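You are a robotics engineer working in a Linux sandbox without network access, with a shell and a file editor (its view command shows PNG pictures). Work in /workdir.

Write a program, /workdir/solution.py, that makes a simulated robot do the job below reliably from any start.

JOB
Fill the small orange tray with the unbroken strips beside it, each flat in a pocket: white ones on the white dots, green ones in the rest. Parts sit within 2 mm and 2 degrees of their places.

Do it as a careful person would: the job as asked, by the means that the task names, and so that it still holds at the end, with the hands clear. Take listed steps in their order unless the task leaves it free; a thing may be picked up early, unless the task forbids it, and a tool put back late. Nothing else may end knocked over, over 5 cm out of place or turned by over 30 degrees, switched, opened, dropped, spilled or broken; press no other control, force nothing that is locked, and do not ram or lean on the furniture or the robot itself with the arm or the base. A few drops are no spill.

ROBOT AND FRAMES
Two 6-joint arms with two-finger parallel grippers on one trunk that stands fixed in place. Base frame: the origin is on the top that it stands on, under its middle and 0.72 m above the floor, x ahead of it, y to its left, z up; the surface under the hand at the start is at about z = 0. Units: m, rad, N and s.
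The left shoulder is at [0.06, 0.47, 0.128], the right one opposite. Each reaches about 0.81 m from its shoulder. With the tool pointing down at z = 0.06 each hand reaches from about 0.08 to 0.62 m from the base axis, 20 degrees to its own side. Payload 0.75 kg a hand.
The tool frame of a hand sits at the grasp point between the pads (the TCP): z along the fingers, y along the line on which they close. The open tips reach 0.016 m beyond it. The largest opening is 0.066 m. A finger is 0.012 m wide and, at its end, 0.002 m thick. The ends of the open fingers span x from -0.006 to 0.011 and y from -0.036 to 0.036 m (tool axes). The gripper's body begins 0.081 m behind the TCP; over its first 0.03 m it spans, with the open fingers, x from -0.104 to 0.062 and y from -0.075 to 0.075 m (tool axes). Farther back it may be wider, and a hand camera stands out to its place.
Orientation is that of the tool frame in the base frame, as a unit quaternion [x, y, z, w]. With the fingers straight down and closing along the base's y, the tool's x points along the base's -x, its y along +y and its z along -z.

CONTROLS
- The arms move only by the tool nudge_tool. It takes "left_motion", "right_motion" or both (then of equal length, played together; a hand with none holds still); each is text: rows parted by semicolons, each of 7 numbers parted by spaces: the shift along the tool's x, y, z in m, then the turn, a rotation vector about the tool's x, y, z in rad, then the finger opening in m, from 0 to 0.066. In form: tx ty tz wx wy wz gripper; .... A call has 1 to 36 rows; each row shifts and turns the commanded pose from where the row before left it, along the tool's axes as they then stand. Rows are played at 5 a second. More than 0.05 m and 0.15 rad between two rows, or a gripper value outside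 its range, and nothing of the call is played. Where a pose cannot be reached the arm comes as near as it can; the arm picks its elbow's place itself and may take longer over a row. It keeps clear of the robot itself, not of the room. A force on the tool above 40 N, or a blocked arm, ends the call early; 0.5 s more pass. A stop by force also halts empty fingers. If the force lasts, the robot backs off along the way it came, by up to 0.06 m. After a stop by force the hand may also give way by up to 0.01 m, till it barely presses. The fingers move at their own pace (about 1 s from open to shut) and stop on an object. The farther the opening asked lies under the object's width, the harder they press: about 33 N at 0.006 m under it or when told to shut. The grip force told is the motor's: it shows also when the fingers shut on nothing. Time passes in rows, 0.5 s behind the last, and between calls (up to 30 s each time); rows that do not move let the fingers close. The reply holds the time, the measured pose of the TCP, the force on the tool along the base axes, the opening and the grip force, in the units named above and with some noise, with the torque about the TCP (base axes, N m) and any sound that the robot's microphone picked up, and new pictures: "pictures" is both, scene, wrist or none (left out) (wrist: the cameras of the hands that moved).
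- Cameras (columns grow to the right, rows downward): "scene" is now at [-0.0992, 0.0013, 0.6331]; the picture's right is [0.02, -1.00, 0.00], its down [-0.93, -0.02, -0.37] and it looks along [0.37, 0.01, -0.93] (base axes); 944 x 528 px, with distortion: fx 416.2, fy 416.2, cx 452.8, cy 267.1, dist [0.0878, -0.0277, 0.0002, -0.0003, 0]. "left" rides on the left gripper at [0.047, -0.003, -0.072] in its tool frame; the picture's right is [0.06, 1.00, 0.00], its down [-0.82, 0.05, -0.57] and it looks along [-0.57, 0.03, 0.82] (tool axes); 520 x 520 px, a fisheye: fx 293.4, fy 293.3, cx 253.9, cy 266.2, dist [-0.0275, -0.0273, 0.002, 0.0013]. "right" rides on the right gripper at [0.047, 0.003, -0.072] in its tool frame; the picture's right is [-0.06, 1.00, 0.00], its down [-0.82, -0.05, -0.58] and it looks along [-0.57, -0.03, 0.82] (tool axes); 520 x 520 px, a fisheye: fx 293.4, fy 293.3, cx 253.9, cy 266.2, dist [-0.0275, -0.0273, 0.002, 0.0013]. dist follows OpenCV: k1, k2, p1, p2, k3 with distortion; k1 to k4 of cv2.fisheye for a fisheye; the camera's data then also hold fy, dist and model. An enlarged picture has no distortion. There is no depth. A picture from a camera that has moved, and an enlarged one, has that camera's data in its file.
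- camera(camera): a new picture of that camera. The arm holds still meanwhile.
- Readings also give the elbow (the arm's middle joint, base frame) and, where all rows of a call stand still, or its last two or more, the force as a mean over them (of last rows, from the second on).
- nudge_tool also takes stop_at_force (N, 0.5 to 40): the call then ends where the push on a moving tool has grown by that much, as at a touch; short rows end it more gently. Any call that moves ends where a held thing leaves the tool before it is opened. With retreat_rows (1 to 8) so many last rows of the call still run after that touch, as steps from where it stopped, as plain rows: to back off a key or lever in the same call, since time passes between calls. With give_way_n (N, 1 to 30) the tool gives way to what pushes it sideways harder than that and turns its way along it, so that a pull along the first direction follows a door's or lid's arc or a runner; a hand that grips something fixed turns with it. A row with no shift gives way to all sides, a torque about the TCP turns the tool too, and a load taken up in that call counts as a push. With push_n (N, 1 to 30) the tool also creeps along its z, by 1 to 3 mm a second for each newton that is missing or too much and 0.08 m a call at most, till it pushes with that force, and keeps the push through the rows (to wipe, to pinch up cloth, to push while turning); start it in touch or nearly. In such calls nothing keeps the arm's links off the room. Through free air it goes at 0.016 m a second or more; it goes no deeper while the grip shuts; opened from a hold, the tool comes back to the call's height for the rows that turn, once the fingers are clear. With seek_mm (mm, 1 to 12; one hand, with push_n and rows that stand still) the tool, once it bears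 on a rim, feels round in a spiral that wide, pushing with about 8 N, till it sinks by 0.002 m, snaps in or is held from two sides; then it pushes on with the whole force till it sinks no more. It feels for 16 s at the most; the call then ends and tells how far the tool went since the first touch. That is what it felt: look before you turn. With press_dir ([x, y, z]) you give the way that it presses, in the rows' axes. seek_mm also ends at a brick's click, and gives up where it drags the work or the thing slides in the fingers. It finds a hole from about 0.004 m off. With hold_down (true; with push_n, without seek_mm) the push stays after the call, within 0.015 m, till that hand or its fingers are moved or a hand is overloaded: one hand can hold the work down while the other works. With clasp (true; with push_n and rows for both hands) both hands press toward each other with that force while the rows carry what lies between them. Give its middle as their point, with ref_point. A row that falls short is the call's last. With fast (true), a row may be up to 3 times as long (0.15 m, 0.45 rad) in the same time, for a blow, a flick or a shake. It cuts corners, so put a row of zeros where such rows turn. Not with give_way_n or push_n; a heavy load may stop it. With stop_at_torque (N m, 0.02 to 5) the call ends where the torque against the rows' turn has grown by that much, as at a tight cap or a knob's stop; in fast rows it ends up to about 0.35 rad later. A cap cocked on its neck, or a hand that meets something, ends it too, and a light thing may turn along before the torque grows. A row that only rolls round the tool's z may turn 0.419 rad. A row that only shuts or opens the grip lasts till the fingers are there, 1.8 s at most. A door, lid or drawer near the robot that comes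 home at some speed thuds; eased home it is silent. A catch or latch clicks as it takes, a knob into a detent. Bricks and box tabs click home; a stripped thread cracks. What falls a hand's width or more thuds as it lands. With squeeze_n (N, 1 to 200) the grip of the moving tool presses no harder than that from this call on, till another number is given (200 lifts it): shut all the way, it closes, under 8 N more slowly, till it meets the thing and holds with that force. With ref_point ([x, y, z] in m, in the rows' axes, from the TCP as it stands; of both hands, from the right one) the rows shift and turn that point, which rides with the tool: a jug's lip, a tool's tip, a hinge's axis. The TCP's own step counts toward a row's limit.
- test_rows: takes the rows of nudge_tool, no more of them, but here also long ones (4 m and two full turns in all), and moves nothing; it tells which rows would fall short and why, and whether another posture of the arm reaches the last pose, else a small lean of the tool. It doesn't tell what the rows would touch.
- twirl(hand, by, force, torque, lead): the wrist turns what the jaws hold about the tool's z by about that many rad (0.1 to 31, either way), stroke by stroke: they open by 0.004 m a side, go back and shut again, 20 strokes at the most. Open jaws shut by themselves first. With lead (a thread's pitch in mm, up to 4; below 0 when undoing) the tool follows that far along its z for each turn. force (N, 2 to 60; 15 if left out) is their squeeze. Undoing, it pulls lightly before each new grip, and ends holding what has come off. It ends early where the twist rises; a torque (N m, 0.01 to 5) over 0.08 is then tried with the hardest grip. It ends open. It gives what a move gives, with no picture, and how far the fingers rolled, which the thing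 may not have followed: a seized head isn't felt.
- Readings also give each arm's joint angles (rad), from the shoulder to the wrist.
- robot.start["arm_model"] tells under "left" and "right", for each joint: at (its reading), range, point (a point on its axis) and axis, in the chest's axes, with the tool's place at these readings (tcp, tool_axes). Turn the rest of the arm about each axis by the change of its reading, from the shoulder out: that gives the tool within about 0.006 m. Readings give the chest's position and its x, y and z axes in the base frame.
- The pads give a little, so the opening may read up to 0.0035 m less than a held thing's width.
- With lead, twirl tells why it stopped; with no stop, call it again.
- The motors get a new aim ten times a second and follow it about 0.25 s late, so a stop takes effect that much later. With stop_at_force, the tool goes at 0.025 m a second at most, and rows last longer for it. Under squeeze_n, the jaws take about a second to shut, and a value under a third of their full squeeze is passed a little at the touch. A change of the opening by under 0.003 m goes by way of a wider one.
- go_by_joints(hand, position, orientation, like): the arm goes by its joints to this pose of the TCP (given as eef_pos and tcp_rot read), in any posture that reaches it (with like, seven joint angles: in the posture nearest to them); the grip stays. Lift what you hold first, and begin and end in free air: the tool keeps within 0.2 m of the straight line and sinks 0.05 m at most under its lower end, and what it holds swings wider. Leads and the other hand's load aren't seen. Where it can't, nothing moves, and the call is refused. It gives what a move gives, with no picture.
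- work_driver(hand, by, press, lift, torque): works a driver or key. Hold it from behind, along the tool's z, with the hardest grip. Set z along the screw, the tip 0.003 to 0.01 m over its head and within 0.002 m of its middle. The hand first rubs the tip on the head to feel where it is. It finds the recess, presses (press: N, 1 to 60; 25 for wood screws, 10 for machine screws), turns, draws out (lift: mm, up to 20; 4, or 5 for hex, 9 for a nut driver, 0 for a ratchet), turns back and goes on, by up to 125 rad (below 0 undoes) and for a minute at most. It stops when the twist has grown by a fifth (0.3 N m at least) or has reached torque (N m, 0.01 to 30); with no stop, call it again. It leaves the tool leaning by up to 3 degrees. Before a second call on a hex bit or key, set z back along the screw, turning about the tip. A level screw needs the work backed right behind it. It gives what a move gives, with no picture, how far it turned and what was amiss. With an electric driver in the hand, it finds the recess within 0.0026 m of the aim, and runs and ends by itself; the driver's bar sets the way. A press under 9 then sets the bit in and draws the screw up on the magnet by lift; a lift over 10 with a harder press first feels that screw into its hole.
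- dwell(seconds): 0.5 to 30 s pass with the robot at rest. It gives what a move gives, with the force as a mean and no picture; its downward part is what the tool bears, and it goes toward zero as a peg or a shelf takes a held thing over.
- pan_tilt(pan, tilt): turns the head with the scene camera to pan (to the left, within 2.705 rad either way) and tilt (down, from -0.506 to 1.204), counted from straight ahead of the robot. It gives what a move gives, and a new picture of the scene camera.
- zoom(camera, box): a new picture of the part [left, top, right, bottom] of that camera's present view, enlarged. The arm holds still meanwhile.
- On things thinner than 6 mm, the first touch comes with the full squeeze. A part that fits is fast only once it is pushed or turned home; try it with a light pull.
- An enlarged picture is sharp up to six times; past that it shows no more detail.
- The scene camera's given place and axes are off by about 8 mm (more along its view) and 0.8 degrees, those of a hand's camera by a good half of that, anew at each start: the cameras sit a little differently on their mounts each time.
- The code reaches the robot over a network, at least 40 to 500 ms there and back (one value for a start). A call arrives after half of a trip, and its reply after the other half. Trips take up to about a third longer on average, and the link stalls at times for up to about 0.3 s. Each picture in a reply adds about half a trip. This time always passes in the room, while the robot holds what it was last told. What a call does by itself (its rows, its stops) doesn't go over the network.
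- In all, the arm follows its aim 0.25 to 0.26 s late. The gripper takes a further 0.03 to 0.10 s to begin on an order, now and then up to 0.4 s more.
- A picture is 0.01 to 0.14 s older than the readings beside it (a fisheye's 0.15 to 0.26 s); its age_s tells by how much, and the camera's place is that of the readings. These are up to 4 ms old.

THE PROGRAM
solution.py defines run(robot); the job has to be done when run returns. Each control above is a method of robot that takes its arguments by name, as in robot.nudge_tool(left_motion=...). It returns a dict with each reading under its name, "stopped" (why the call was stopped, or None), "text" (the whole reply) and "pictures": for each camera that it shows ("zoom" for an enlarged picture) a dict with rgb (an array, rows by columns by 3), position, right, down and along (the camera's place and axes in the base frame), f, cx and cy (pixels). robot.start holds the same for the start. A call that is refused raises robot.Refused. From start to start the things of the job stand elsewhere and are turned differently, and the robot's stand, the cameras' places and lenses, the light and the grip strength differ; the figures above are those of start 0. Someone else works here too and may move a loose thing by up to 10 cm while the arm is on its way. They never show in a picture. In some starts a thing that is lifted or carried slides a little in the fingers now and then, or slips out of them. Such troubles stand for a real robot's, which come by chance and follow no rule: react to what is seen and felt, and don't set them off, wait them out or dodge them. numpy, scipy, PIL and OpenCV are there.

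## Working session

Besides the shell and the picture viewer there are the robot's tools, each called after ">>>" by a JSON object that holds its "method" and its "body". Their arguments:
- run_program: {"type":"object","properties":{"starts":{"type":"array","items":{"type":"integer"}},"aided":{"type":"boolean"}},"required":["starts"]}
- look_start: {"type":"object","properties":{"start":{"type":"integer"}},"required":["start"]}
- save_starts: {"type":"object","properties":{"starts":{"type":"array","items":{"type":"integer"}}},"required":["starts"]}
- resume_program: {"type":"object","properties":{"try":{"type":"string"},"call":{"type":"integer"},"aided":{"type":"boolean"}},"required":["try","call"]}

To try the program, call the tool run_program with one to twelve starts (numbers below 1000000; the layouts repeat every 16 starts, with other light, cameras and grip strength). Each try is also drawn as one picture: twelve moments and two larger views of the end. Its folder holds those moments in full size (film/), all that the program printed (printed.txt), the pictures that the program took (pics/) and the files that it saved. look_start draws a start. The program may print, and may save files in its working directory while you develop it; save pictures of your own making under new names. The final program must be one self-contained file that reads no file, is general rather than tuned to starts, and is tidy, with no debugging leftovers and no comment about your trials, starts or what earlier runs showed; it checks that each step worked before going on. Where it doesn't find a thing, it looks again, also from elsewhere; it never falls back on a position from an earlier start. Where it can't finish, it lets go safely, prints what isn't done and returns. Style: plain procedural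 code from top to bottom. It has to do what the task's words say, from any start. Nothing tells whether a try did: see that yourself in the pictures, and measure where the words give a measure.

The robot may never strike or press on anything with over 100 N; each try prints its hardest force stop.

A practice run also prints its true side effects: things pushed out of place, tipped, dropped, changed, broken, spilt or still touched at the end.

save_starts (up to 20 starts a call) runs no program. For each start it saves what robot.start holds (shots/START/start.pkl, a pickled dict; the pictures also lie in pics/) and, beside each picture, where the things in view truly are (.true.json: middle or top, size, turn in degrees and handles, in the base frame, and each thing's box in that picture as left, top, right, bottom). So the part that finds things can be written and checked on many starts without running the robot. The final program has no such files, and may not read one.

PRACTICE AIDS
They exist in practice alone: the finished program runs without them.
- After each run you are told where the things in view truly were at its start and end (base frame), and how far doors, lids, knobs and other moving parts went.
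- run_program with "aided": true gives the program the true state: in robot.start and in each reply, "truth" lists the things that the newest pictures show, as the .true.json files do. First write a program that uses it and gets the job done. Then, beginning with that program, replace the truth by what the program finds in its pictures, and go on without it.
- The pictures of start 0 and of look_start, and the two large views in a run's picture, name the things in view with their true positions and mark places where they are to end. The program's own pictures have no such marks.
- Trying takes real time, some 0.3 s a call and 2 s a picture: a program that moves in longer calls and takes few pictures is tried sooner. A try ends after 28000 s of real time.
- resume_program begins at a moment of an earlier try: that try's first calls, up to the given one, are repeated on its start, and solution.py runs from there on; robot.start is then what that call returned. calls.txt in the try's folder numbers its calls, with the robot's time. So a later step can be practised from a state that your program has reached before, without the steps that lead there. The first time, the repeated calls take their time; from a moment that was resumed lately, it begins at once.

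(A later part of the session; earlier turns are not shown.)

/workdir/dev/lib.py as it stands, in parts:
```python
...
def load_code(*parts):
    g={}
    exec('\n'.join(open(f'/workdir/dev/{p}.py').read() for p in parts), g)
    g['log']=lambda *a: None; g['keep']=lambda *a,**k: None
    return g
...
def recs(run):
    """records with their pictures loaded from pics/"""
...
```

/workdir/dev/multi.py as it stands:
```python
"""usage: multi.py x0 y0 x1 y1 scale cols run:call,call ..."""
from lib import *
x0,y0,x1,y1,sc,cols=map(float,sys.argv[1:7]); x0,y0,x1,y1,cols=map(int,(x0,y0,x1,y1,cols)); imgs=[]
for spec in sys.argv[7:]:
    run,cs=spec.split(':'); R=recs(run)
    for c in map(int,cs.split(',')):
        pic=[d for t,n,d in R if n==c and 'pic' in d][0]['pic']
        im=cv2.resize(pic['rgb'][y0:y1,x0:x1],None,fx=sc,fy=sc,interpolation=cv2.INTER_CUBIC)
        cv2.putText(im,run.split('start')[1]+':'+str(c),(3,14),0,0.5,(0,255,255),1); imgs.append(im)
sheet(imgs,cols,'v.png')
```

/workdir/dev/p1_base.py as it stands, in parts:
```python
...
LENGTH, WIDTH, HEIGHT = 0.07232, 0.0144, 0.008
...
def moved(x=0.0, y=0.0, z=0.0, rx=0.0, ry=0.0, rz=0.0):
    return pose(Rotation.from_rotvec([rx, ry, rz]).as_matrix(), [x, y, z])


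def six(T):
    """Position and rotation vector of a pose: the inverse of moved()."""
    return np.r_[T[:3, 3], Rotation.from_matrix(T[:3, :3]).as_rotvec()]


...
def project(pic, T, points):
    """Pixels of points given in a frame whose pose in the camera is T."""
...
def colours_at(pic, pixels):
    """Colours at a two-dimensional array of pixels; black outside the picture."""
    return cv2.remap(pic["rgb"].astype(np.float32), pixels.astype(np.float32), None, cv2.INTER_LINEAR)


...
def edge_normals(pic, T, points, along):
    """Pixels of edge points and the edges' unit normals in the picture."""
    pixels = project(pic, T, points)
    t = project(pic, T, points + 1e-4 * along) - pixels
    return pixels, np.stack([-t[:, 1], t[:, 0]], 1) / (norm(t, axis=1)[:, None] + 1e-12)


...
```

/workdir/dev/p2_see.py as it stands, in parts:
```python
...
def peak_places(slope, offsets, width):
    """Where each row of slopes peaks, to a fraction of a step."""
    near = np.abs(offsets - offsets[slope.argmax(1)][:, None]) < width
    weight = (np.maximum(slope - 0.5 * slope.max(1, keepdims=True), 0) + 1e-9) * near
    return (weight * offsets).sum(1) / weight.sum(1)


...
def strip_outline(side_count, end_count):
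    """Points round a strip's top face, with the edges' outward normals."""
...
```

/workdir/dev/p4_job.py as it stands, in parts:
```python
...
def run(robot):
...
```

```bash
cd /workdir/runs && for s in 0 1 5 8 10 12; do echo -n "$s: "; grep -E " survey " 015_start$s/out.txt | sed -E 's/^\[([0-9]+) [0-9]+s\] survey (\[[^]]*\]) ([0-9]+) laid.*/\3 \2/' | awk '{k=$1; if(k!=p){printf "%s | ", $0}; p=k}' p=-1; echo; done; awk -F'[][ ]' '($2>=186 && $2<=211) || ($2>=314 && $2<=329)' 015_start8/out.txt | grep -v -E "free pitch|check|square" | cut -c1-230
```

```text
0: 0 [156.7   4.1   9.1] | 6 [159.9  23.   71.3] | 
1: 0 [172.8  -1.5   1.4] | 1 [171.8   2.6 -13. ] | 3 [172.7  10.1 -11.1] | 
5: 0 [175.5   2.   15.3] | 3 [177.   24.1  41.5] | 6 [175.3  29.8  71.2] | 
8: 0 [172.1   4.6  20.8] | 3 [167.5  35.7   0.1] | 4 [163.5  45.4  39.1] | 5 [163.2  43.5  57.1] | 
10: 0 [175.1   0.7  -0.4] | 6 [177.9  14.5  38.1] | 9 [177.5  10.5  30.6] | 
12: 0 [165.5  -0.   18.1] | 5 [166.1  20.   61.6] | 6 [165.9  11.2  91.8] | 
[186 355s]    tray 348 (327, 323, 368, 348) [-0.1 -0.1 -0.  -1.9  1.1 -0.2]
[186 355s]    strip 2 [ 95.5 100.  100.   75. ] [  0.3  -0.    0.3   0.    0.1 -10. ]
[186 355s]   laid 2 green [ 0.3 -0.   0.3 10. ]
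[186 355s] === pocket 3 1
[187 355s] pick left white [  234.1   168.6     8.  -1466.1] cost 0.03 True [29.   0.  -3.3  0.  -0.   0. ]
[189 363s]   near [array([  -8. ,   -2. , 3089.2])]
[189 363s]    strip 2 [100. 100. 100. 100.] [  0.1   0.4  -0.2   0.    0.  -30. ]
[191 366s]    settle [-2.6  1.3 -5.3]
[192 368s]    settle [-2.7  1.3 -5.2]
[193 369s]    settle [-2.8  1.2 -5.1]
[194 371s]    settle [-2.8  1.4 -5. ]
[195 372s]    settle [-2.8  1.5 -5. ]
[196 374s]    settle [-2.9  1.4 -4.9]
[197 374s]    strip 2 [100. 100. 100. 100.] [ 0.2  0.2  0.  -0.   0.1 -0.4]
[197 374s]   grip miss [-2.7  1.2 -5. ]
[198 376s]    settle [-2.7  1.1 -5. ]
[199 377s]    settle [-2.7  1.2 -4.9]
[200 379s]    settle [-2.7  1.1 -4.9]
[201 380s]    settle [-2.7  1.1 -4.9]
[202 382s]    settle [-2.7  1.1 -4.9]
[203 383s]    settle [-2.7  1.1 -4.9]
[204 384s]    strip 2 [100. 100. 100. 100.] [ 0.  -0.1 -0.1 -0.   0.1  0.8]
[204 384s]   grip miss [-2.7  1.1 -5. ]
[205 386s]   REPLY nudge_tool stopped in row 4 (left hand): the force on the tool passed its limit at 40 N (the readings are from after the stop); the commanded pose is now the measured one ['stops so far: 1, the hardest at 40 N',
[205 386s] TROUBLE a move ended early
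[206 387s]   REPLY nudge_tool None ['stops so far: 1, the hardest at 40 N']
[207 388s]   REPLY go_by_joints None ['stops so far: 1, the hardest at 40 N']
[208 395s]   REPLY nudge_tool None ['stops so far: 1, the hardest at 40 N']
[209 396s]   REPLY pan_tilt None ['stops so far: 1, the hardest at 40 N']
[210 396s] tray 558
[211 396s] survey [167.5  35.7   0.1] 3 laid gwgwggwgwggwgwg [('w', 234.0, 179.0, 1.0), ('w', 120.0, -195.0, 1.0), ('w', 32.0, -185.0, 1.0), ('w', 16.0, -119.0, 1.0), ('w', -18.0, 301.0, 1.0), ('g', 270.0, -131.0, 1.0), ('g', 186.
[211 396s] === pocket 3 2
[314 591s]   REPLY nudge_tool None ['stops so far: 1, the hardest at 40 N']
[315 592s]   REPLY nudge_tool None ['stops so far: 1, the hardest at 40 N']
[315 592s]   near [array([-2., -4.,  0.])]
[315 592s]    strip 2 [90.9 88.6 83.3 91.7] [ -0.4   0.7   0.    0.   -0.  -15.2]
[316 594s]   REPLY nudge_tool None ['stops so far: 1, the hardest at 40 N']
[317 595s]   REPLY nudge_tool None ['stops so far: 1, the hardest at 40 N']
[317 595s]    settle [-1.4  0.1 -4.6]
[318 597s]   REPLY nudge_tool None ['stops so far: 1, the hardest at 40 N']
[318 597s]    settle [-1.4  0.1 -4.6]
[319 598s]   REPLY nudge_tool None ['stops so far: 1, the hardest at 40 N']
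[319 598s]    settle [-1.3  0.3 -4.5]
[320 600s]   REPLY nudge_tool None ['stops so far: 1, the hardest at 40 N']
[320 600s]    settle [-1.5  0.3 -4.4]
[321 601s]   REPLY nudge_tool None ['stops so far: 1, the hardest at 40 N']
[321 601s]    settle [-1.6  0.4 -4.5]
[322 602s]   REPLY nudge_tool None ['stops so far: 1, the hardest at 40 N']
[322 602s]    settle [-1.7  0.7 -4.4]
[323 603s]   REPLY nudge_tool None ['stops so far: 1, the hardest at 40 N']
[323 603s]    strip 2 [ 86.4  81.8  58.3 100. ] [ 0.1  0.6 -0.   0.   0.   4.3]
[323 603s]   grip miss [-1.8 -0.1 -4.4]
[324 605s]   REPLY nudge_tool None ['stops so far: 1, the hardest at 40 N']
[324 605s]    settle [-1.9 -0.1 -4.6]
[325 606s]   REPLY nudge_tool None ['stops so far: 1, the hardest at 40 N']
[325 606s]    settle [-2.1  0.1 -4.5]
[326 608s]   REPLY nudge_tool None ['stops so far: 1, the hardest at 40 N']
[326 608s]    settle [-2.3  0.1 -4.5]
[327 609s]   REPLY nudge_tool stopped in row 4 (left hand): the force on the tool passed its limit at 40 N (the readings are from after the stop); the commanded pose is now the measured one ['stops so far: 2, the hardest at 40 N',
[327 609s] TROUBLE a move ended early
[328 611s]   REPLY nudge_tool None ['stops so far: 2, the hardest at 40 N']
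[329 612s]   REPLY go_by_joints None ['stops so far: 2, the hardest at 40 N']
```

```bash
cd /workdir/dev && python multi.py 0 0 520 520 1.3 2 015_start8:189,197,315,323 && cp v.png v1.png
```

```text
(no output)
```

View /workdir/dev/v1.png

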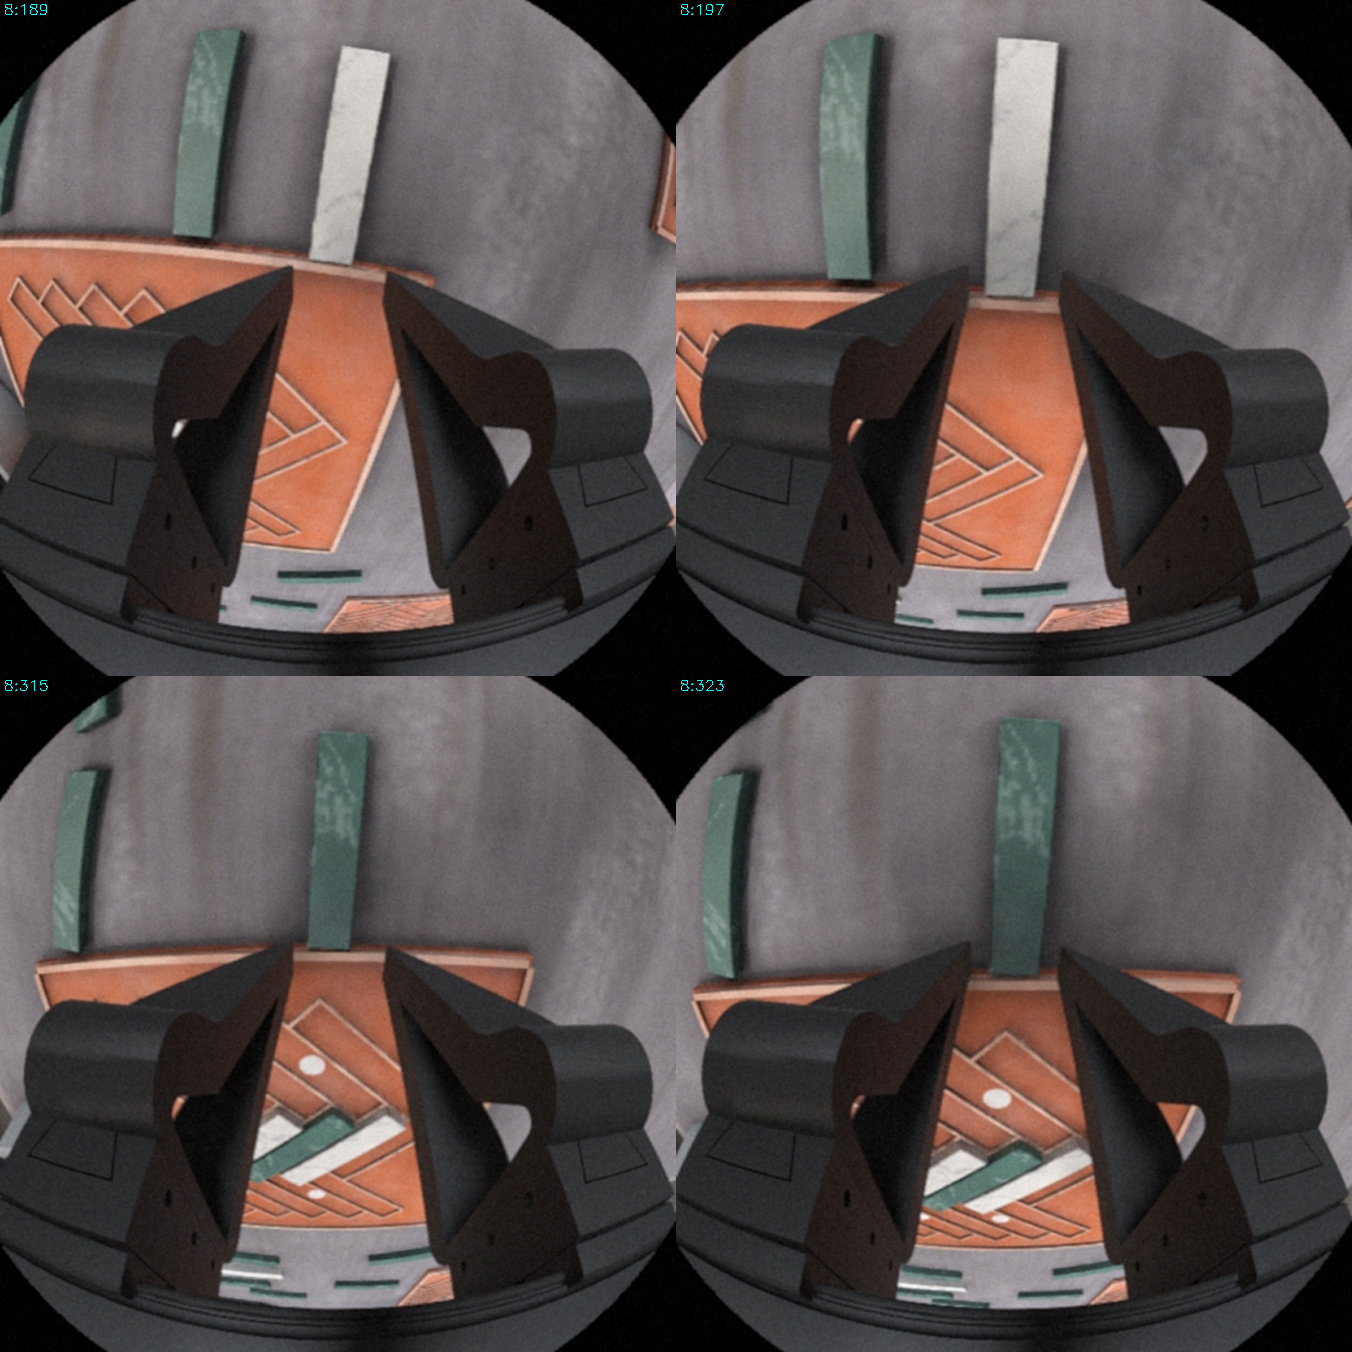

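```bash
cd /workdir/dev && cat > prof.py <<'E'
from lib import *
globals().update(load_code('p1_base','p2_see','p2_tray'))
def show(run,c,which):
    d=[d for t,n,d in recs(run) if n==c and t=='wstrip'][0]
    pts,out=strip_outline(44,12); al=np.cross([0,0,1.],out)
    px,nm=edge_normals(d['pic'],d['guess'],pts,al)
    for i in which:
        p=np.round(px[i]).astype(int); n=np.round(nm[i]).astype(int)
        print(run[4:],c,i,' '.join('%d,%d,%d'%tuple(d['pic']['rgb'][p[1]+k*n[1],p[0]+k*n[0]]) for k in range(-5,7)))
show('015_start12',192,[10,25,66,81,50,106])
show('015_start1',61,[20,76,47,53])
show('015_start1',110,[20,76,47,53,106])
show('015_start0',193,[20,76,50])
show('015_start10',574,[20,76,50,103,109])
E
python prof.py; cd ../runs; for s in 0 1 5 10 12; do awk '/ settle /{k++; next} k{h[k]++; k=0} END{for(i=1;i<=6;i++) printf "%d:%d ", i, h[i]; print ""}' 015_start$s/out.txt; done
```

```text
start12 192 10 87,100,91 89,101,93 87,101,92 86,101,91 85,101,91 77,95,86 74,91,84 44,55,50 10,11,6 26,16,10 76,56,46 121,91,80
start12 192 25 69,87,79 72,89,81 72,90,81 72,91,83 70,89,82 68,84,78 51,61,56 16,15,10 35,21,15 111,85,73 150,115,100 154,114,98
start12 192 66 133,139,131 132,138,128 119,121,112 92,81,71 137,110,96 145,102,87 133,81,66 135,79,63 138,81,65 139,82,65 139,83,64 140,81,64
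start12 192 81 65,80,73 65,80,72 66,78,71 64,70,62 72,66,56 102,80,67 135,99,85 121,77,63 114,67,52 112,65,50 113,65,51 116,67,53
start12 192 50 49,56,52 50,58,53 51,58,55 52,57,53 55,52,46 75,52,41 135,85,70 160,93,73 162,90,68 158,85,65 158,87,67 159,88,68
start12 192 106 105,113,103 104,112,103 104,113,103 107,113,103 111,111,100 86,71,57 159,124,106 174,123,104 167,106,87 169,103,83 176,106,87 182,110,89
start1 61 20 233,218,206 232,218,205 234,220,207 240,226,212 217,202,189 166,149,137 127,106,96 118,90,80 108,74,64 106,68,57 106,66,55 103,64,53
start1 61 76 216,203,192 216,204,192 216,203,192 218,204,192 218,200,188 214,182,168 216,162,144 226,155,134 231,155,132 230,155,131 225,153,130 222,151,129
start1 61 47 186,177,167 192,182,172 193,182,172 195,181,171 201,180,169 213,184,170 231,194,176 242,200,182 245,202,182 243,199,179 242,198,178 242,198,178
start1 61 53 172,161,153 174,164,154 181,169,158 193,174,164 206,177,165 208,165,153 212,161,149 215,161,149 218,163,150 218,162,149 219,162,149 221,163,150
start1 110 20 132,124,117 129,122,115 127,120,113 128,120,113 133,125,118 110,100,93 77,64,58 54,40,34 53,38,32 46,32,28 41,29,25 40,33,29
start1 110 76 142,133,125 144,134,126 140,131,122 140,130,122 152,138,130 175,155,146 192,164,154 192,156,147 181,141,131 180,137,128 180,137,127 182,138,128
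start1 110 47 200,143,130 200,144,129 199,142,127 198,141,126 198,141,125 198,141,125 195,138,122 193,135,119 191,134,118 188,130,115 183,125,111 178,122,108
start1 110 53 190,136,122 190,136,121 191,136,120 191,135,119 191,134,117 190,132,117 190,132,116 188,130,114 186,128,113 183,127,111 181,125,109 176,120,105
start1 110 106 220,209,196 221,210,197 221,209,196 221,208,195 221,208,195 221,208,196 220,207,195 221,209,196 222,210,197 223,210,198 224,211,199 224,211,199
start0 193 20 208,195,189 207,194,191 211,199,195 219,207,202 232,209,203 209,166,155 180,116,97 183,106,86 188,109,86 188,109,87 190,110,88 190,112,90
start0 193 76 238,221,214 240,223,212 207,190,180 177,160,149 175,156,146 183,155,146 159,119,108 140,93,78 142,87,73 143,86,70 144,87,72 139,85,70
start0 193 50 109,100,95 112,104,99 118,106,99 125,105,96 136,101,92 155,101,88 172,103,85 176,101,81 175,100,80 179,103,82 181,103,83 182,104,83
start10 574 20 180,173,167 179,173,167 180,175,168 178,170,162 168,155,146 162,140,129 122,89,76 123,83,69 124,81,67 124,81,69 125,83,70 123,83,70
start10 574 76 190,185,179 188,184,178 187,183,177 186,183,179 174,171,169 165,164,162 117,115,111 96,93,88 98,93,89 97,90,86 98,89,84 69,54,48
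start10 574 50 90,86,84 86,83,80 80,75,73 85,72,67 104,76,66 133,85,70 143,83,63 145,82,60 141,79,58 137,77,55 137,78,57 141,82,61
start10 574 103 203,200,198 207,204,202 206,203,199 210,206,202 212,207,204 189,183,181 219,213,210 216,209,205 217,211,206 68,64,61 69,64,59 66,62,57
start10 574 109 213,210,205 206,203,198 200,195,191 206,202,196 214,208,204 203,196,193 215,207,204 219,212,208 219,212,208 221,215,211 67,60,57 66,62,56
1:7 2:9 3:3 4:4 5:1 6:0 
1:11 2:5 3:3 4:1 5:0 6:0 
1:13 2:8 3:3 4:1 5:1 6:0 
1:22 2:12 3:5 4:1 5:0 6:1 
1:16 2:12 3:3 4:0 5:0 6:0 
```

```bash
cd /workdir/dev && cat > mkfits.py <<'E'
"""collects strip-fit cases into fits.pkl"""
from lib import *
globals().update(load_code('p1_base','p2_see','p2_tray'))
import re
cases=[]
for run in sys.argv[1:]:
    R=recs(run); trays={n:d for t,n,d in R if t=='wtray'}
    kind={}; hold=0; state='pick'
    lines=open(f'/workdir/runs/{run}/out.txt').read().split('\n')
    for l in lines:
        if not l: continue
        n=int(l.split()[0][1:])
        if ' pick ' in l: state='pick'; hold+=1
        if '   gap ' in l: state='held'
        if '    tray ' in l and n not in kind and state=='held': state='laid'
        if '    strip ' in l and n not in kind: kind[n]=(state,hold)
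    first={}
    for t,n,d in R:
        if t=='wstrip' and len(d['ends'])==2:
            st,h=kind[n]
            g=first.setdefault(h,d['guess']) if st=='held' else d['guess']
            cases.append(dict(run=run,n=n,kind=st,hold=(run,h),pic=d['pic'],guess=g,colour=d['colour'],old=d['T'],tray=trays[n]['T'] if n in trays else None))
pickle.dump(cases,open('/tmp/fits.pkl','wb')); print(len(cases))
E
python mkfits.py 015_start{0,1,5,8,10,12}
cat > t_edges.py <<'E'
from lib import *
G=load_code('p1_base','p2_see','p2_tray'); globals().update(G)
if len(sys.argv)>1: exec(open(sys.argv[1]).read(),G)
cases=pickle.load(open('/tmp/fits.pkl','rb'))
heel=moved(LENGTH/2,0,0)
for c in cases:
    c['T']=G['fit_strip'](c['pic'],c['guess'],c['colour'],[0.005,0.005,0.005,0.001,0.001,0.05]); c['share']=c['pic']['debug'][3]
np.set_printoptions(precision=2)
for col in ('green','white'):
  for kind in ('pick','held','laid'):
    cs=[c for c in cases if c['kind']==kind and c['colour']==col]
    bad=[c for c in cs if c['T'] is None]; ok=[c for c in cs if c['T'] is not None]
    print(col,kind,len(cs),'fail',len(bad),'share',np.mean([c['share'] for c in cs],0),'p5',np.percentile([c['share'] for c in cs],5,axis=0))
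    if bad: print('     ',' '.join(f"{c['run'][9:]}:{c['n']}/{c['share'].argmin()}" for c in bad[:14]))
    if kind=='held':
        D=[]
        for h in sorted({c['hold'] for c in ok}):
            hs=[c for c in ok if c['hold']==h]
            D+=[six(inv(hs[0]['T']@heel)@c['T']@heel)[[0,1,2,5]]*1e3 for c in hs[1:]]
        D=np.array(D); print('      vs hover: mean',D.mean(0),'sd',D.std(0),'max',np.abs(D).max(0))
    D=np.array([six(inv((c['guess'])@heel)@c['T']@heel)[[0,1,2,5]]*1e3 for c in ok]); print('      vs guess: mean',D.mean(0),'sd',D.std(0),'max',np.abs(D).max(0))
E
time python t_edges.py
```

```text
464
green pick 84 fail 2 share [0.96 0.97 0.96 0.96] p5 [0.78 0.82 0.69 0.83]
      10:546/3 12:17/3
      vs guess: mean [-0.15 -0.05 -0.1   0.43] sd [ 0.57  0.69  1.34 13.27] max [ 2.28  2.01  5.32 42.89]
green held 145 fail 14 share [0.79 0.75 1.   0.91] p5 [0.66 0.52 1.   0.  ]
      10:552/3 10:556/3 10:558/3 12:23/3 12:26/3 12:28/3 12:32/3 12:34/3 12:147/3 12:155/3 12:161/3 12:192/1 12:227/1 12:266/1
      vs hover: mean [-0.18  0.    0.37  2.12] sd [0.21 0.1  0.34 9.99] max [ 0.88  0.31  1.57 24.4 ]
      vs guess: mean [-0.05  0.03  0.03  0.28] sd [0.24 0.1  0.35 9.92] max [ 0.7   0.39  0.99 29.  ]
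green laid 23 fail 0 share [0.96 0.97 1.   0.99] p5 [0.82 0.87 1.   1.  ]
      vs guess: mean [ 0.05 -0.11  0.14 -5.15] sd [0.33 0.35 0.18 7.65] max [ 0.67  0.69  0.65 15.51]
white pick 95 fail 1 share [0.98 0.97 1.   0.99] p5 [0.88 0.86 1.   1.  ]
      12:104/3
      vs guess: mean [-0.19 -0.29 -0.39 -1.66] sd [ 0.54  0.85  1.16 18.24] max [ 1.69  2.14  4.03 50.35]
white held 104 fail 34 share [0.72 0.77 0.64 0.94] p5 [0.55 0.66 0.   0.14]
      0:193/2 0:221/2 0:250/2 0:281/2 0:314/2 0:349/2 0:405/2 1:61/2 1:94/2 1:103/2 1:110/2 1:188/2 1:215/2 1:243/2
      vs hover: mean [ 0.1   0.05 -0.09  6.21] sd [0.48 0.14 0.57 9.68] max [ 1.98  0.49  2.56 30.86]
      vs guess: mean [-0.23  0.08  0.36  3.17] sd [0.37 0.13 0.42 9.53] max [ 1.34  0.45  1.96 20.91]
white laid 13 fail 0 share [0.98 0.97 1.   0.97] p5 [0.88 0.91 1.   0.82]
      vs guess: mean [ 0.25  0.15 -0.09 -4.9 ] sd [0.37 0.37 0.29 8.01] max [ 0.74  0.68  0.82 18.73]
real	0m12.704s
user	0m11.720s
sys	0m0.409s
```

```bash
cd /workdir/dev && cat > e1.py <<'E'
import os
K=float(os.environ.get('K',4)); THR=float(os.environ.get('THR',0.15)); REL=float(os.environ.get('REL',0.5)); HUE=float(os.environ.get('HUE',0.06))
def strip_edges(pic, T, colour, span, end_factor=1):
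    points, outward = strip_outline(44, 12)
    along = np.cross([0, 0, 1.0], outward)
    offsets = np.arange(-span - 3, span + 3.1, 0.25)
    pixels, normals = edge_normals(pic, T, points, along)
    normals[outward[:, 0] != 0] *= end_factor
    own = np.median(colours_at(pic, project(pic, T, points * [0.8, 0.4, 0])[None])[0], axis=0) + 5
    rgb = gaussian_filter1d(colours_at(pic, pixels[:, None] + offsets[:, None] * normals[:, None]) + 5, 2, axis=1) / own
    light, red = rgb[..., 1:].mean(2), K * (rgb[..., 0] - rgb[..., 1]) / 2
    slope = np.hypot(np.gradient(light, axis=1), np.maximum(np.gradient(red, axis=1), 0))[:, 12:-12] * 12
    inside, tint = light[:, :-24], red[:, :-24]
    contrast = slope / inside * (np.abs(tint) < K * HUE * inside)
    is_edge = contrast > np.maximum(THR, REL * np.minimum(contrast.max(1, keepdims=True), 1.0))
    is_edge[:, :-1] &= slope[:, :-1] > slope[:, 1:]
    is_edge[:, 1:] &= slope[:, 1:] >= slope[:, :-1]
    near = np.abs(offsets[12:-12] - offsets[12 + is_edge.argmax(1)][:, None]) < 1.1
    seen = pixels + normals * peak_places(slope * near, offsets[12:-12], 1.1)[:, None]
    good = is_edge.any(1)
    if "clear" in pic:
        good &= cv2.remap(pic["clear"], seen[None].astype(np.float32), None, cv2.INTER_NEAREST)[0] > 0
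    return points, along, seen, good
E
python t_edges.py e1.py
```

```text
green pick 84 fail 12 share [0.81 0.82 0.88 0.77] p5 [0.55 0.59 0.35 0.  ]
      0:71/3 5:76/3 5:212/3 5:217/3 8:452/2 10:136/3 10:139/3 10:143/3 10:255/3 10:546/3 12:17/3 12:133/3
      vs guess: mean [ 0.07 -0.04 -0.66 -0.54] sd [ 0.69  0.74  1.45 14.43] max [ 3.84  1.98  5.98 41.32]
green held 145 fail 69 share [0.7  0.73 0.97 0.4 ] p5 [0.46 0.55 0.75 0.  ]
      0:23/3 0:26/3 0:77/3 0:81/3 0:83/3 5:23/3 5:27/3 5:29/3 5:82/3 5:89/3 5:223/3 5:228/3 5:230/3 8:30/3
      vs hover: mean [-0.13 -0.03  0.23  0.02] sd [ 0.17  0.11  0.27 10.12] max [ 0.52  0.35  0.77 24.51]
      vs guess: mean [-0.07 -0.01  0.06 -0.05] sd [ 0.26  0.1   0.33 10.77] max [ 0.66  0.37  0.84 32.76]
green laid 23 fail 4 share [0.81 0.87 0.99 0.72] p5 [0.62 0.69 0.92 0.  ]
      0:32/3 5:33/3 5:234/3 10:161/3
      vs guess: mean [ 0.12 -0.15  0.08 -5.68] sd [0.29 0.34 0.15 8.  ] max [ 0.44  0.82  0.3  19.5 ]
white pick 95 fail 1 share [0.97 0.97 1.   0.99] p5 [0.88 0.86 1.   1.  ]
      12:104/3
      vs guess: mean [-0.19 -0.29 -0.38 -1.66] sd [ 0.54  0.85  1.16 18.25] max [ 1.69  2.14  4.03 50.57]
white held 104 fail 6 share [0.75 0.78 0.99 0.94] p5 [0.64 0.69 0.92 0.13]
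      10:574/3 12:110/3 12:114/3 12:116/3 12:121/3 12:123/3
      vs hover: mean [-0.1   0.06  0.25  5.65] sd [0.27 0.13 0.43 9.51] max [ 1.11  0.44  1.89 29.92]
      vs guess: mean [-0.17  0.06  0.22  1.21] sd [0.32 0.12 0.43 9.17] max [ 1.28  0.43  1.97 20.98]
white laid 13 fail 0 share [0.99 0.98 1.   0.98] p5 [0.93 0.94 1.   0.9 ]
      vs guess: mean [ 0.28  0.15 -0.1  -5.04] sd [0.33 0.37 0.17 8.12] max [ 0.73  0.69  0.46 19.15]
```

```bash
cd /workdir/dev && python multi.py 190 0 350 130 2.4 4 015_start10:546,552,574 015_start12:17,23,147,104,110 && cp v.png v1.png
```

```text
(no output)
```

View /workdir/dev/v1.png

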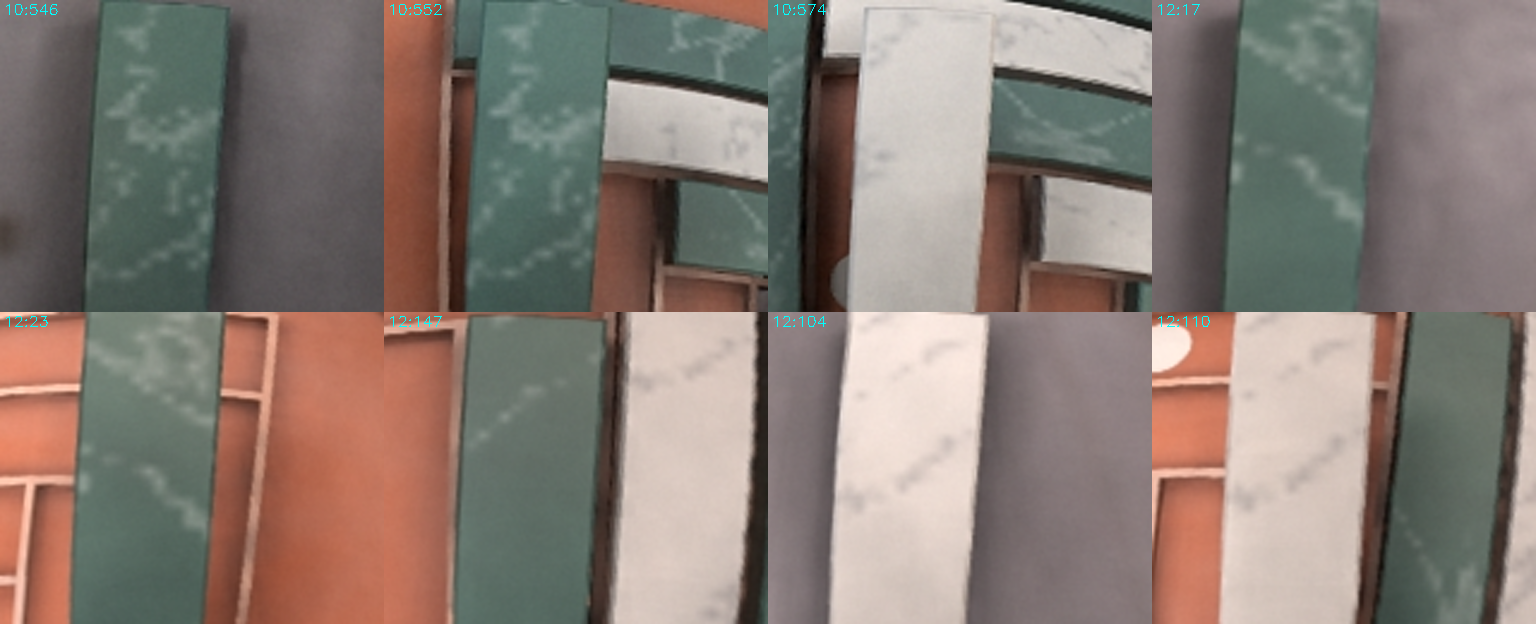

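```bash
cd /workdir/dev && cat > e2.py <<'E'
import os
W=float(os.environ.get('W',0.4)); WG=float(os.environ.get('WG',0.5)); H=float(os.environ.get('H',1.1)); DG=float(os.environ.get('DG',0.5)); MS=float(os.environ.get('MS',0.6))
def strip_edges(pic, T, colour, span, end_factor=1):
    points, outward = strip_outline(44, 12)
    along = np.cross([0, 0, 1.0], outward)
    offsets = np.arange(-span - 3, span + 3.1, 0.25)
    pixels, normals = edge_normals(pic, T, points, along)
    normals[outward[:, 0] != 0] *= end_factor
    red, green, blue = np.moveaxis(gaussian_filter1d(colours_at(pic, pixels[:, None] + offsets[:, None] * normals[:, None]), 2, axis=1), -1, 0)
    if colour == "green":
        hue, drops, w = green - red, (0.65, DG), WG
    else:
        hue, drops, w = H * np.median(red[:, 0] / (green[:, 0] + 1)) * green - red, (0.0, 0.82), W
    slope, is_edge = 0.0, False
    for level, drop in zip((hue, w * (0.25 * green + 0.75 * blue)), drops):
        slope = np.hypot(slope, np.minimum(np.gradient(level, axis=1)[:, 12:-12], 0))
        is_edge |= np.minimum(level[:, 24:], level[:, 18:-6]) < drop * level[:, :-24]
    is_edge &= (slope > MS) & (hue[:, :-24] > 0)
    near = np.abs(offsets[12:-12] - offsets[12 + (slope * is_edge).argmax(1)][:, None]) < 1.6
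    seen = pixels + normals * peak_places(slope * near, offsets[12:-12], 1.6)[:, None]
    good = is_edge.any(1)
    if "clear" in pic:
        good &= cv2.remap(pic["clear"], seen[None].astype(np.float32), None, cv2.INTER_NEAREST)[0] > 0
    return points, along, seen, good
E
python t_edges.py e2.py > a.txt & WG=0.3 H=1.07 python t_edges.py e2.py > b.txt; wait; cat a.txt; echo; cat b.txt
```

```text
green pick 84 fail 5 share [0.91 0.87 0.93 0.94] p5 [0.64 0.68 0.61 0.67]
      10:375/2 10:433/2 10:546/3 12:17/3 12:133/3
      vs guess: mean [ 0.04 -0.05 -0.76 -0.44] sd [ 0.55  0.73  1.41 13.74] max [ 2.05  2.02  6.19 41.03]
green held 145 fail 11 share [0.8  0.79 1.   0.9 ] p5 [0.68 0.68 1.   0.  ]
      10:552/3 10:556/3 10:558/3 12:23/3 12:26/3 12:28/3 12:32/3 12:34/3 12:139/3 12:155/3 12:161/3
      vs hover: mean [-0.17 -0.02  0.32  0.88] sd [0.21 0.09 0.34 9.63] max [ 0.86  0.27  1.42 25.29]
      vs guess: mean [-0.03  0.01 -0.06 -1.02] sd [ 0.25  0.1   0.36 10.03] max [ 0.72  0.42  1.02 29.45]
green laid 23 fail 0 share [0.97 0.96 1.   0.96] p5 [0.93 0.85 1.   0.83]
      vs guess: mean [ 0.09 -0.13 -0.12 -5.9 ] sd [0.35 0.41 0.27 9.  ] max [ 0.65  0.83  0.7  18.76]
white pick 95 fail 1 share [0.98 0.97 1.   0.99] p5 [0.86 0.86 1.   1.  ]
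      12:104/3
      vs guess: mean [-0.18 -0.28 -0.4  -1.66] sd [ 0.54  0.85  1.16 18.21] max [ 1.7   2.14  4.03 50.01]
white held 104 fail 9 share [0.74 0.76 0.99 0.93] p5 [0.57 0.56 0.92 0.09]
      0:193/1 0:281/1 0:405/1 10:574/3 12:110/3 12:114/3 12:116/3 12:121/3 12:123/3
      vs hover: mean [-0.    0.03  0.11  5.18] sd [0.35 0.13 0.49 9.62] max [ 1.14  0.41  1.8  29.09]
      vs guess: mean [-0.28  0.05  0.41  1.13] sd [0.4  0.12 0.52 9.36] max [ 1.56  0.39  2.67 21.02]
white laid 13 fail 0 share [0.98 0.98 1.   0.95] p5 [0.88 0.93 1.   0.72]
      vs guess: mean [ 0.23  0.14  0.03 -5.13] sd [0.36 0.39 0.29 8.43] max [ 0.73  0.72  0.84 19.4 ]

green pick 84 fail 3 share [0.94 0.93 0.95 0.96] p5 [0.78 0.76 0.75 0.92]
      10:433/2 10:546/3 12:17/3
      vs guess: mean [-0.03 -0.05 -0.45  0.07] sd [ 0.54  0.72  1.36 13.48] max [ 1.89  2.04  5.74 41.7 ]
green held 145 fail 10 share [0.79 0.79 1.   0.91] p5 [0.68 0.66 1.   0.  ]
      10:552/3 10:556/3 10:558/3 12:23/3 12:26/3 12:28/3 12:32/3 12:34/3 12:155/3 12:161/3
      vs hover: mean [-0.17 -0.01  0.35  1.34] sd [0.21 0.09 0.34 9.8 ] max [ 0.88  0.3   1.53 23.53]
      vs guess: mean [-0.05  0.02  0.   -0.43] sd [0.25 0.09 0.35 9.94] max [ 0.71  0.36  0.97 29.65]
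green laid 23 fail 0 share [0.97 0.99 1.   0.99] p5 [0.85 0.96 1.   1.  ]
      vs guess: mean [ 0.07 -0.12  0.02 -5.32] sd [0.33 0.37 0.18 8.11] max [ 0.66  0.71  0.6  16.83]
white pick 95 fail 1 share [0.97 0.97 1.   0.99] p5 [0.86 0.86 1.   1.  ]
      12:104/3
      vs guess: mean [-0.18 -0.28 -0.4  -1.66] sd [ 0.54  0.85  1.16 18.22] max [ 1.69  2.14  4.03 50.07]
white held 104 fail 9 share [0.74 0.76 0.99 0.93] p5 [0.55 0.56 0.93 0.06]
      0:193/1 0:281/1 0:405/1 10:574/3 12:110/3 12:114/3 12:116/3 12:121/3 12:123/3
      vs hover: mean [-0.02  0.04  0.13  5.18] sd [0.33 0.13 0.47 9.58] max [ 1.12  0.41  1.83 29.09]
      vs guess: mean [-0.28  0.04  0.41  1.13] sd [0.4  0.12 0.52 9.35] max [ 1.57  0.4   2.67 20.9 ]
white laid 13 fail 0 share [0.98 0.99 1.   0.95] p5 [0.87 0.93 1.   0.72]
      vs guess: mean [ 0.24  0.14  0.01 -5.15] sd [0.35 0.39 0.24 8.45] max [ 0.73  0.72  0.57 19.41]
```

```bash
cd /workdir/dev && cat > e3.py <<'E'
import os
H=float(os.environ.get('H',1.1)); DG=float(os.environ.get('DG',0.5)); MS=float(os.environ.get('MS',1.5)); MH=float(os.environ.get('MH',0.6))
def strip_edges(pic, T, colour, span, end_factor=1):
    points, outward = strip_outline(44, 12)
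    along = np.cross([0, 0, 1.0], outward)
    offsets = np.arange(-span - 3, span + 3.1, 0.25)
    pixels, normals = edge_normals(pic, T, points, along)
    normals[outward[:, 0] != 0] *= end_factor
    rgb = gaussian_filter1d(colours_at(pic, pixels[:, None] + offsets[:, None] * normals[:, None]), 2, axis=1)
    if colour == "green":
        hue, drops = rgb @ [-1.0, 1.0, 0.0], (0.65, DG)
    else:
        hue, drops = rgb @ [-1.0, H * np.median(rgb[:, 0, 0] / (rgb[:, 0, 1] + 1)), 0.0], (0.0, 0.82)
    place = np.full(len(points), np.inf)
    for level, drop, least in zip((hue, rgb @ [0.0, 0.25, 0.75]), drops, (MH, MS)):
        slope = -np.gradient(level, axis=1)[:, 12:-12]
        is_edge = (slope > least) & (hue[:, :-24] > 0) & (np.minimum(level[:, 24:], level[:, 18:-6]) < drop * level[:, :-24])
        near = np.abs(offsets[12:-12] - offsets[12 + (slope * is_edge).argmax(1)][:, None]) < 1.6
        place = np.minimum(place, np.where(is_edge.any(1), peak_places(slope * near, offsets[12:-12], 1.6), np.inf))
    good = np.isfinite(place)
    seen = pixels + normals * np.where(good, place, 0)[:, None]
    if "clear" in pic:
        good &= cv2.remap(pic["clear"], seen[None].astype(np.float32), None, cv2.INTER_NEAREST)[0] > 0
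    return points, along, seen, good
E
python t_edges.py e3.py > a.txt & MS=2.2 MH=0.4 DG=0.4 python t_edges.py e3.py > b.txt; wait; cat a.txt; echo; cat b.txt
```

```text
green pick 84 fail 2 share [0.93 0.95 0.96 0.97] p5 [0.71 0.77 0.68 0.83]
      10:546/3 12:17/3
      vs guess: mean [-0.1  -0.04 -0.2   0.5 ] sd [ 0.54  0.7   1.33 13.17] max [ 1.73  2.01  5.32 43.04]
green held 145 fail 9 share [0.79 0.76 1.   0.91] p5 [0.68 0.64 1.   0.  ]
      10:552/3 10:556/3 10:558/3 12:23/3 12:26/3 12:28/3 12:32/3 12:34/3 12:161/3
      vs hover: mean [-0.17 -0.01  0.31  1.57] sd [0.21 0.09 0.34 9.84] max [ 0.85  0.31  1.4  27.22]
      vs guess: mean [-0.05  0.01 -0.02 -0.36] sd [ 0.24  0.09  0.35 10.17] max [ 0.71  0.25  0.86 31.94]
green laid 23 fail 0 share [0.93 0.93 1.   0.99] p5 [0.8  0.75 1.   1.  ]
      vs guess: mean [ 0.07 -0.12  0.01 -4.72] sd [0.33 0.36 0.19 8.64] max [ 0.67  0.7   0.63 17.75]
white pick 95 fail 1 share [0.97 0.96 1.   0.99] p5 [0.86 0.86 1.   1.  ]
      12:104/3
      vs guess: mean [-0.16 -0.28 -0.44 -1.69] sd [ 0.55  0.85  1.19 18.23] max [ 1.69  2.14  4.03 50.57]
white held 104 fail 6 share [0.75 0.77 0.99 0.94] p5 [0.64 0.66 0.92 0.08]
      10:574/3 12:110/3 12:114/3 12:116/3 12:121/3 12:123/3
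      vs hover: mean [-0.02  0.04  0.13  5.37] sd [0.31 0.13 0.46 9.73] max [ 1.12  0.43  1.84 29.64]
      vs guess: mean [-0.17  0.06  0.16  0.98] sd [0.32 0.11 0.41 9.33] max [ 1.27  0.4   1.88 20.73]
white laid 13 fail 0 share [0.98 0.97 1.   0.96] p5 [0.91 0.89 1.   0.75]
      vs guess: mean [ 0.28  0.15 -0.18 -4.85] sd [0.33 0.36 0.18 7.95] max [ 0.74  0.68  0.51 18.55]

green pick 84 fail 2 share [0.95 0.97 0.96 0.97] p5 [0.78 0.8  0.75 0.85]
      10:546/3 12:17/3
      vs guess: mean [-0.14 -0.05 -0.13  0.47] sd [ 0.57  0.7   1.34 13.22] max [ 2.28  2.01  5.32 42.89]
green held 145 fail 10 share [0.79 0.76 1.   0.91] p5 [0.7  0.66 1.   0.  ]
      10:552/3 10:556/3 10:558/3 12:23/3 12:26/3 12:28/3 12:32/3 12:34/3 12:155/3 12:161/3
      vs hover: mean [-0.18 -0.01  0.34  1.61] sd [ 0.21  0.1   0.34 10.43] max [ 0.87  0.43  1.54 26.81]
      vs guess: mean [-0.06  0.02  0.01 -0.19] sd [ 0.24  0.1   0.35 10.38] max [ 0.71  0.36  0.9  33.37]
green laid 23 fail 0 share [0.96 0.96 1.   0.99] p5 [0.86 0.81 1.   1.  ]
      vs guess: mean [ 0.06 -0.11  0.08 -4.61] sd [0.33 0.35 0.2  8.09] max [ 0.67  0.69  0.65 14.89]
white pick 95 fail 1 share [0.97 0.96 1.   0.99] p5 [0.86 0.86 1.   1.  ]
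      12:104/3
      vs guess: mean [-0.16 -0.28 -0.44 -1.69] sd [ 0.55  0.85  1.19 18.23] max [ 1.69  2.14  4.03 50.57]
white held 104 fail 6 share [0.75 0.77 0.99 0.94] p5 [0.64 0.66 0.92 0.08]
      10:574/3 12:110/3 12:114/3 12:116/3 12:121/3 12:123/3
      vs hover: mean [-0.01  0.04  0.12  5.36] sd [0.32 0.13 0.47 9.72] max [ 1.12  0.43  1.84 29.64]
      vs guess: mean [-0.17  0.06  0.17  0.97] sd [0.33 0.11 0.4  9.33] max [ 1.27  0.4   1.88 20.73]
white laid 13 fail 0 share [0.98 0.97 1.   0.96] p5 [0.91 0.89 1.   0.75]
      vs guess: mean [ 0.28  0.15 -0.18 -4.85] sd [0.33 0.36 0.18 7.95] max [ 0.74  0.68  0.51 18.55]
```

```bash
cd /workdir/runs; python - <<'E'
import re,numpy as np
seqs=[]
for s in (0,1,5,8,10,12):
    cur=[]
    for l in open(f'015_start{s}/out.txt'):
        if ' settle ' in l: cur.append([float(x) for x in re.findall(r'\[([-\d. ]+)\]',l)[0].split()])
        elif 'REPLY' in l: pass
        elif cur: seqs.append((s,np.array(cur))); cur=[]
for k in range(5):
    v=sorted(round(float(np.linalg.norm(q[k])),1) for s,q in seqs if len(q)>k); print(k,len(v),v[len(v)//2],v[-12:])
for s,q in seqs:
    if len(q)>=5 and s!=8: print(s,q.tolist())
E
grep -E "^\[(393|427|466) " 015_start8/out.txt | grep " tray" | cut -c1-120; grep -E "^\[(353|410|468|524|552|556|558|562) " 015_start10/out.txt | grep "  tray" | cut -c1-120; awk -F'[][ ]' '($2>=299 && $2<=324)' 015_start10/out.txt | grep -E "pick|put down|survey" | cut -c1-330; grep -h "check" 015_start*/out.txt | grep -c None;  grep -h "check" 015_start*/out.txt | wc -l
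```

```text
0 181 1.6 [3.1, 3.4, 3.7, 3.7, 3.8, 4.1, 4.1, 4.8, 5.0, 5.8, 5.9, 6.0]
1 101 1.4 [2.6, 2.9, 2.9, 2.9, 3.0, 3.5, 3.9, 4.8, 5.0, 5.7, 5.8, 6.0]
2 44 1.4 [2.1, 2.2, 2.2, 2.5, 2.7, 2.7, 3.1, 3.4, 4.7, 5.1, 5.7, 5.9]
3 20 1.4 [1.2, 1.2, 1.4, 1.4, 1.4, 1.4, 1.8, 1.9, 2.6, 4.7, 5.7, 5.9]
4 12 1.3 [0.5, 0.8, 0.9, 0.9, 1.1, 1.1, 1.3, 1.4, 1.4, 4.8, 5.7, 5.9]
0 [[0.2, 0.5, -1.4], [-0.2, -0.1, -1.0], [0.9, -0.6, 2.5], [0.0, -0.3, 0.8], [0.2, 0.1, 0.5]]
5 [[-0.8, 1.6, -0.8], [-0.2, 1.3, 0.4], [1.4, 0.3, 0.1], [1.4, 0.3, 0.0], [0.6, 0.7, -0.1]]
10 [[-0.5, 0.5, -1.5], [-0.5, 0.9, -1.3], [0.5, 0.2, 1.0], [-0.1, -0.6, 1.0], [0.5, 0.6, 0.8], [-0.4, 0.7, 0.6]]
[393 724s]    tray 96 (71, 71, 143, 96) [-0.8 -2.7 -0.4 -1.5 11.9  4.7]
[393 724s] TROUBLE the tray isn't where it was
[427 786s]    tray 93 (71, 71, 140, 93) [-1.  -1.7 -0.7 -0.7 13.1  2.1]
[427 786s] TROUBLE the tray isn't where it was
[466 863s]    tray 98 (75, 73, 147, 98) [-0.5 -1.6 -0.6 -0.6 13.9  3.3]
[466 863s] TROUBLE the tray isn't where it was
[353 691s]    tray 96 (62, 61, 134, 96) [-0.3  0.3  0.8 -0.2  2.2  2. ]
[410 791s]    tray 99 (65, 65, 133, 99) [-0.7 -0.9  0.8  1.2  4.4 -5.7]
[468 911s]    tray 100 (69, 68, 135, 100) [-0.1 -0.7  0.8  0.9  4.1 -3.2]
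[524 1037s]    tray 106 (70, 70, 137, 106) [-0.1 -0.6  1.1 -0.1  6.9 -3.5]
[552 1094s]    tray 232 (127, 125, 275, 232) [-2.3  0.2  1.1 -2.8 -0.5  1.9]
[556 1101s]    tray 192 (94, 92, 215, 192) [-0.1  0.2 -0.   1.1  0.7  2. ]
[558 1105s]    tray 135 (74, 74, 158, 135) [-0.8  2.2 -0.6  4.7  5.9  8.4]
[562 1111s]    tray 178 (98, 98, 214, 178) [-0.5  0.   0.6 -5.6  1.1 -0.9]
[300 565s] pick left green [  179.1   160.7     8.  -1570.8] cost 2.06 False [29.   0.  -3.3  0.  -0.   0. ]
[312 591s] put down [335.   -0.    8.   -0.   -0.  785.4]
[322 626s] survey [177.5  10.5  30.6] 9 laid gwgwggwgwggwgwg [('w', 305.0, 179.0, 1.0), ('w', 69.0, 231.0, 1.0), ('g', 333.0, -9.0, 1.0), ('g', 247.0, 321.0, 1.0), ('g', 137.0, -335.0, 1.0), ('g', 27.0, 161.0, 1.0)]
[323 626s] pick right green [333.1  -9.3   8.  785.4] cost 0.22 True [29.   0.  -3.3  0.  -0.   0. ]
12
403
```

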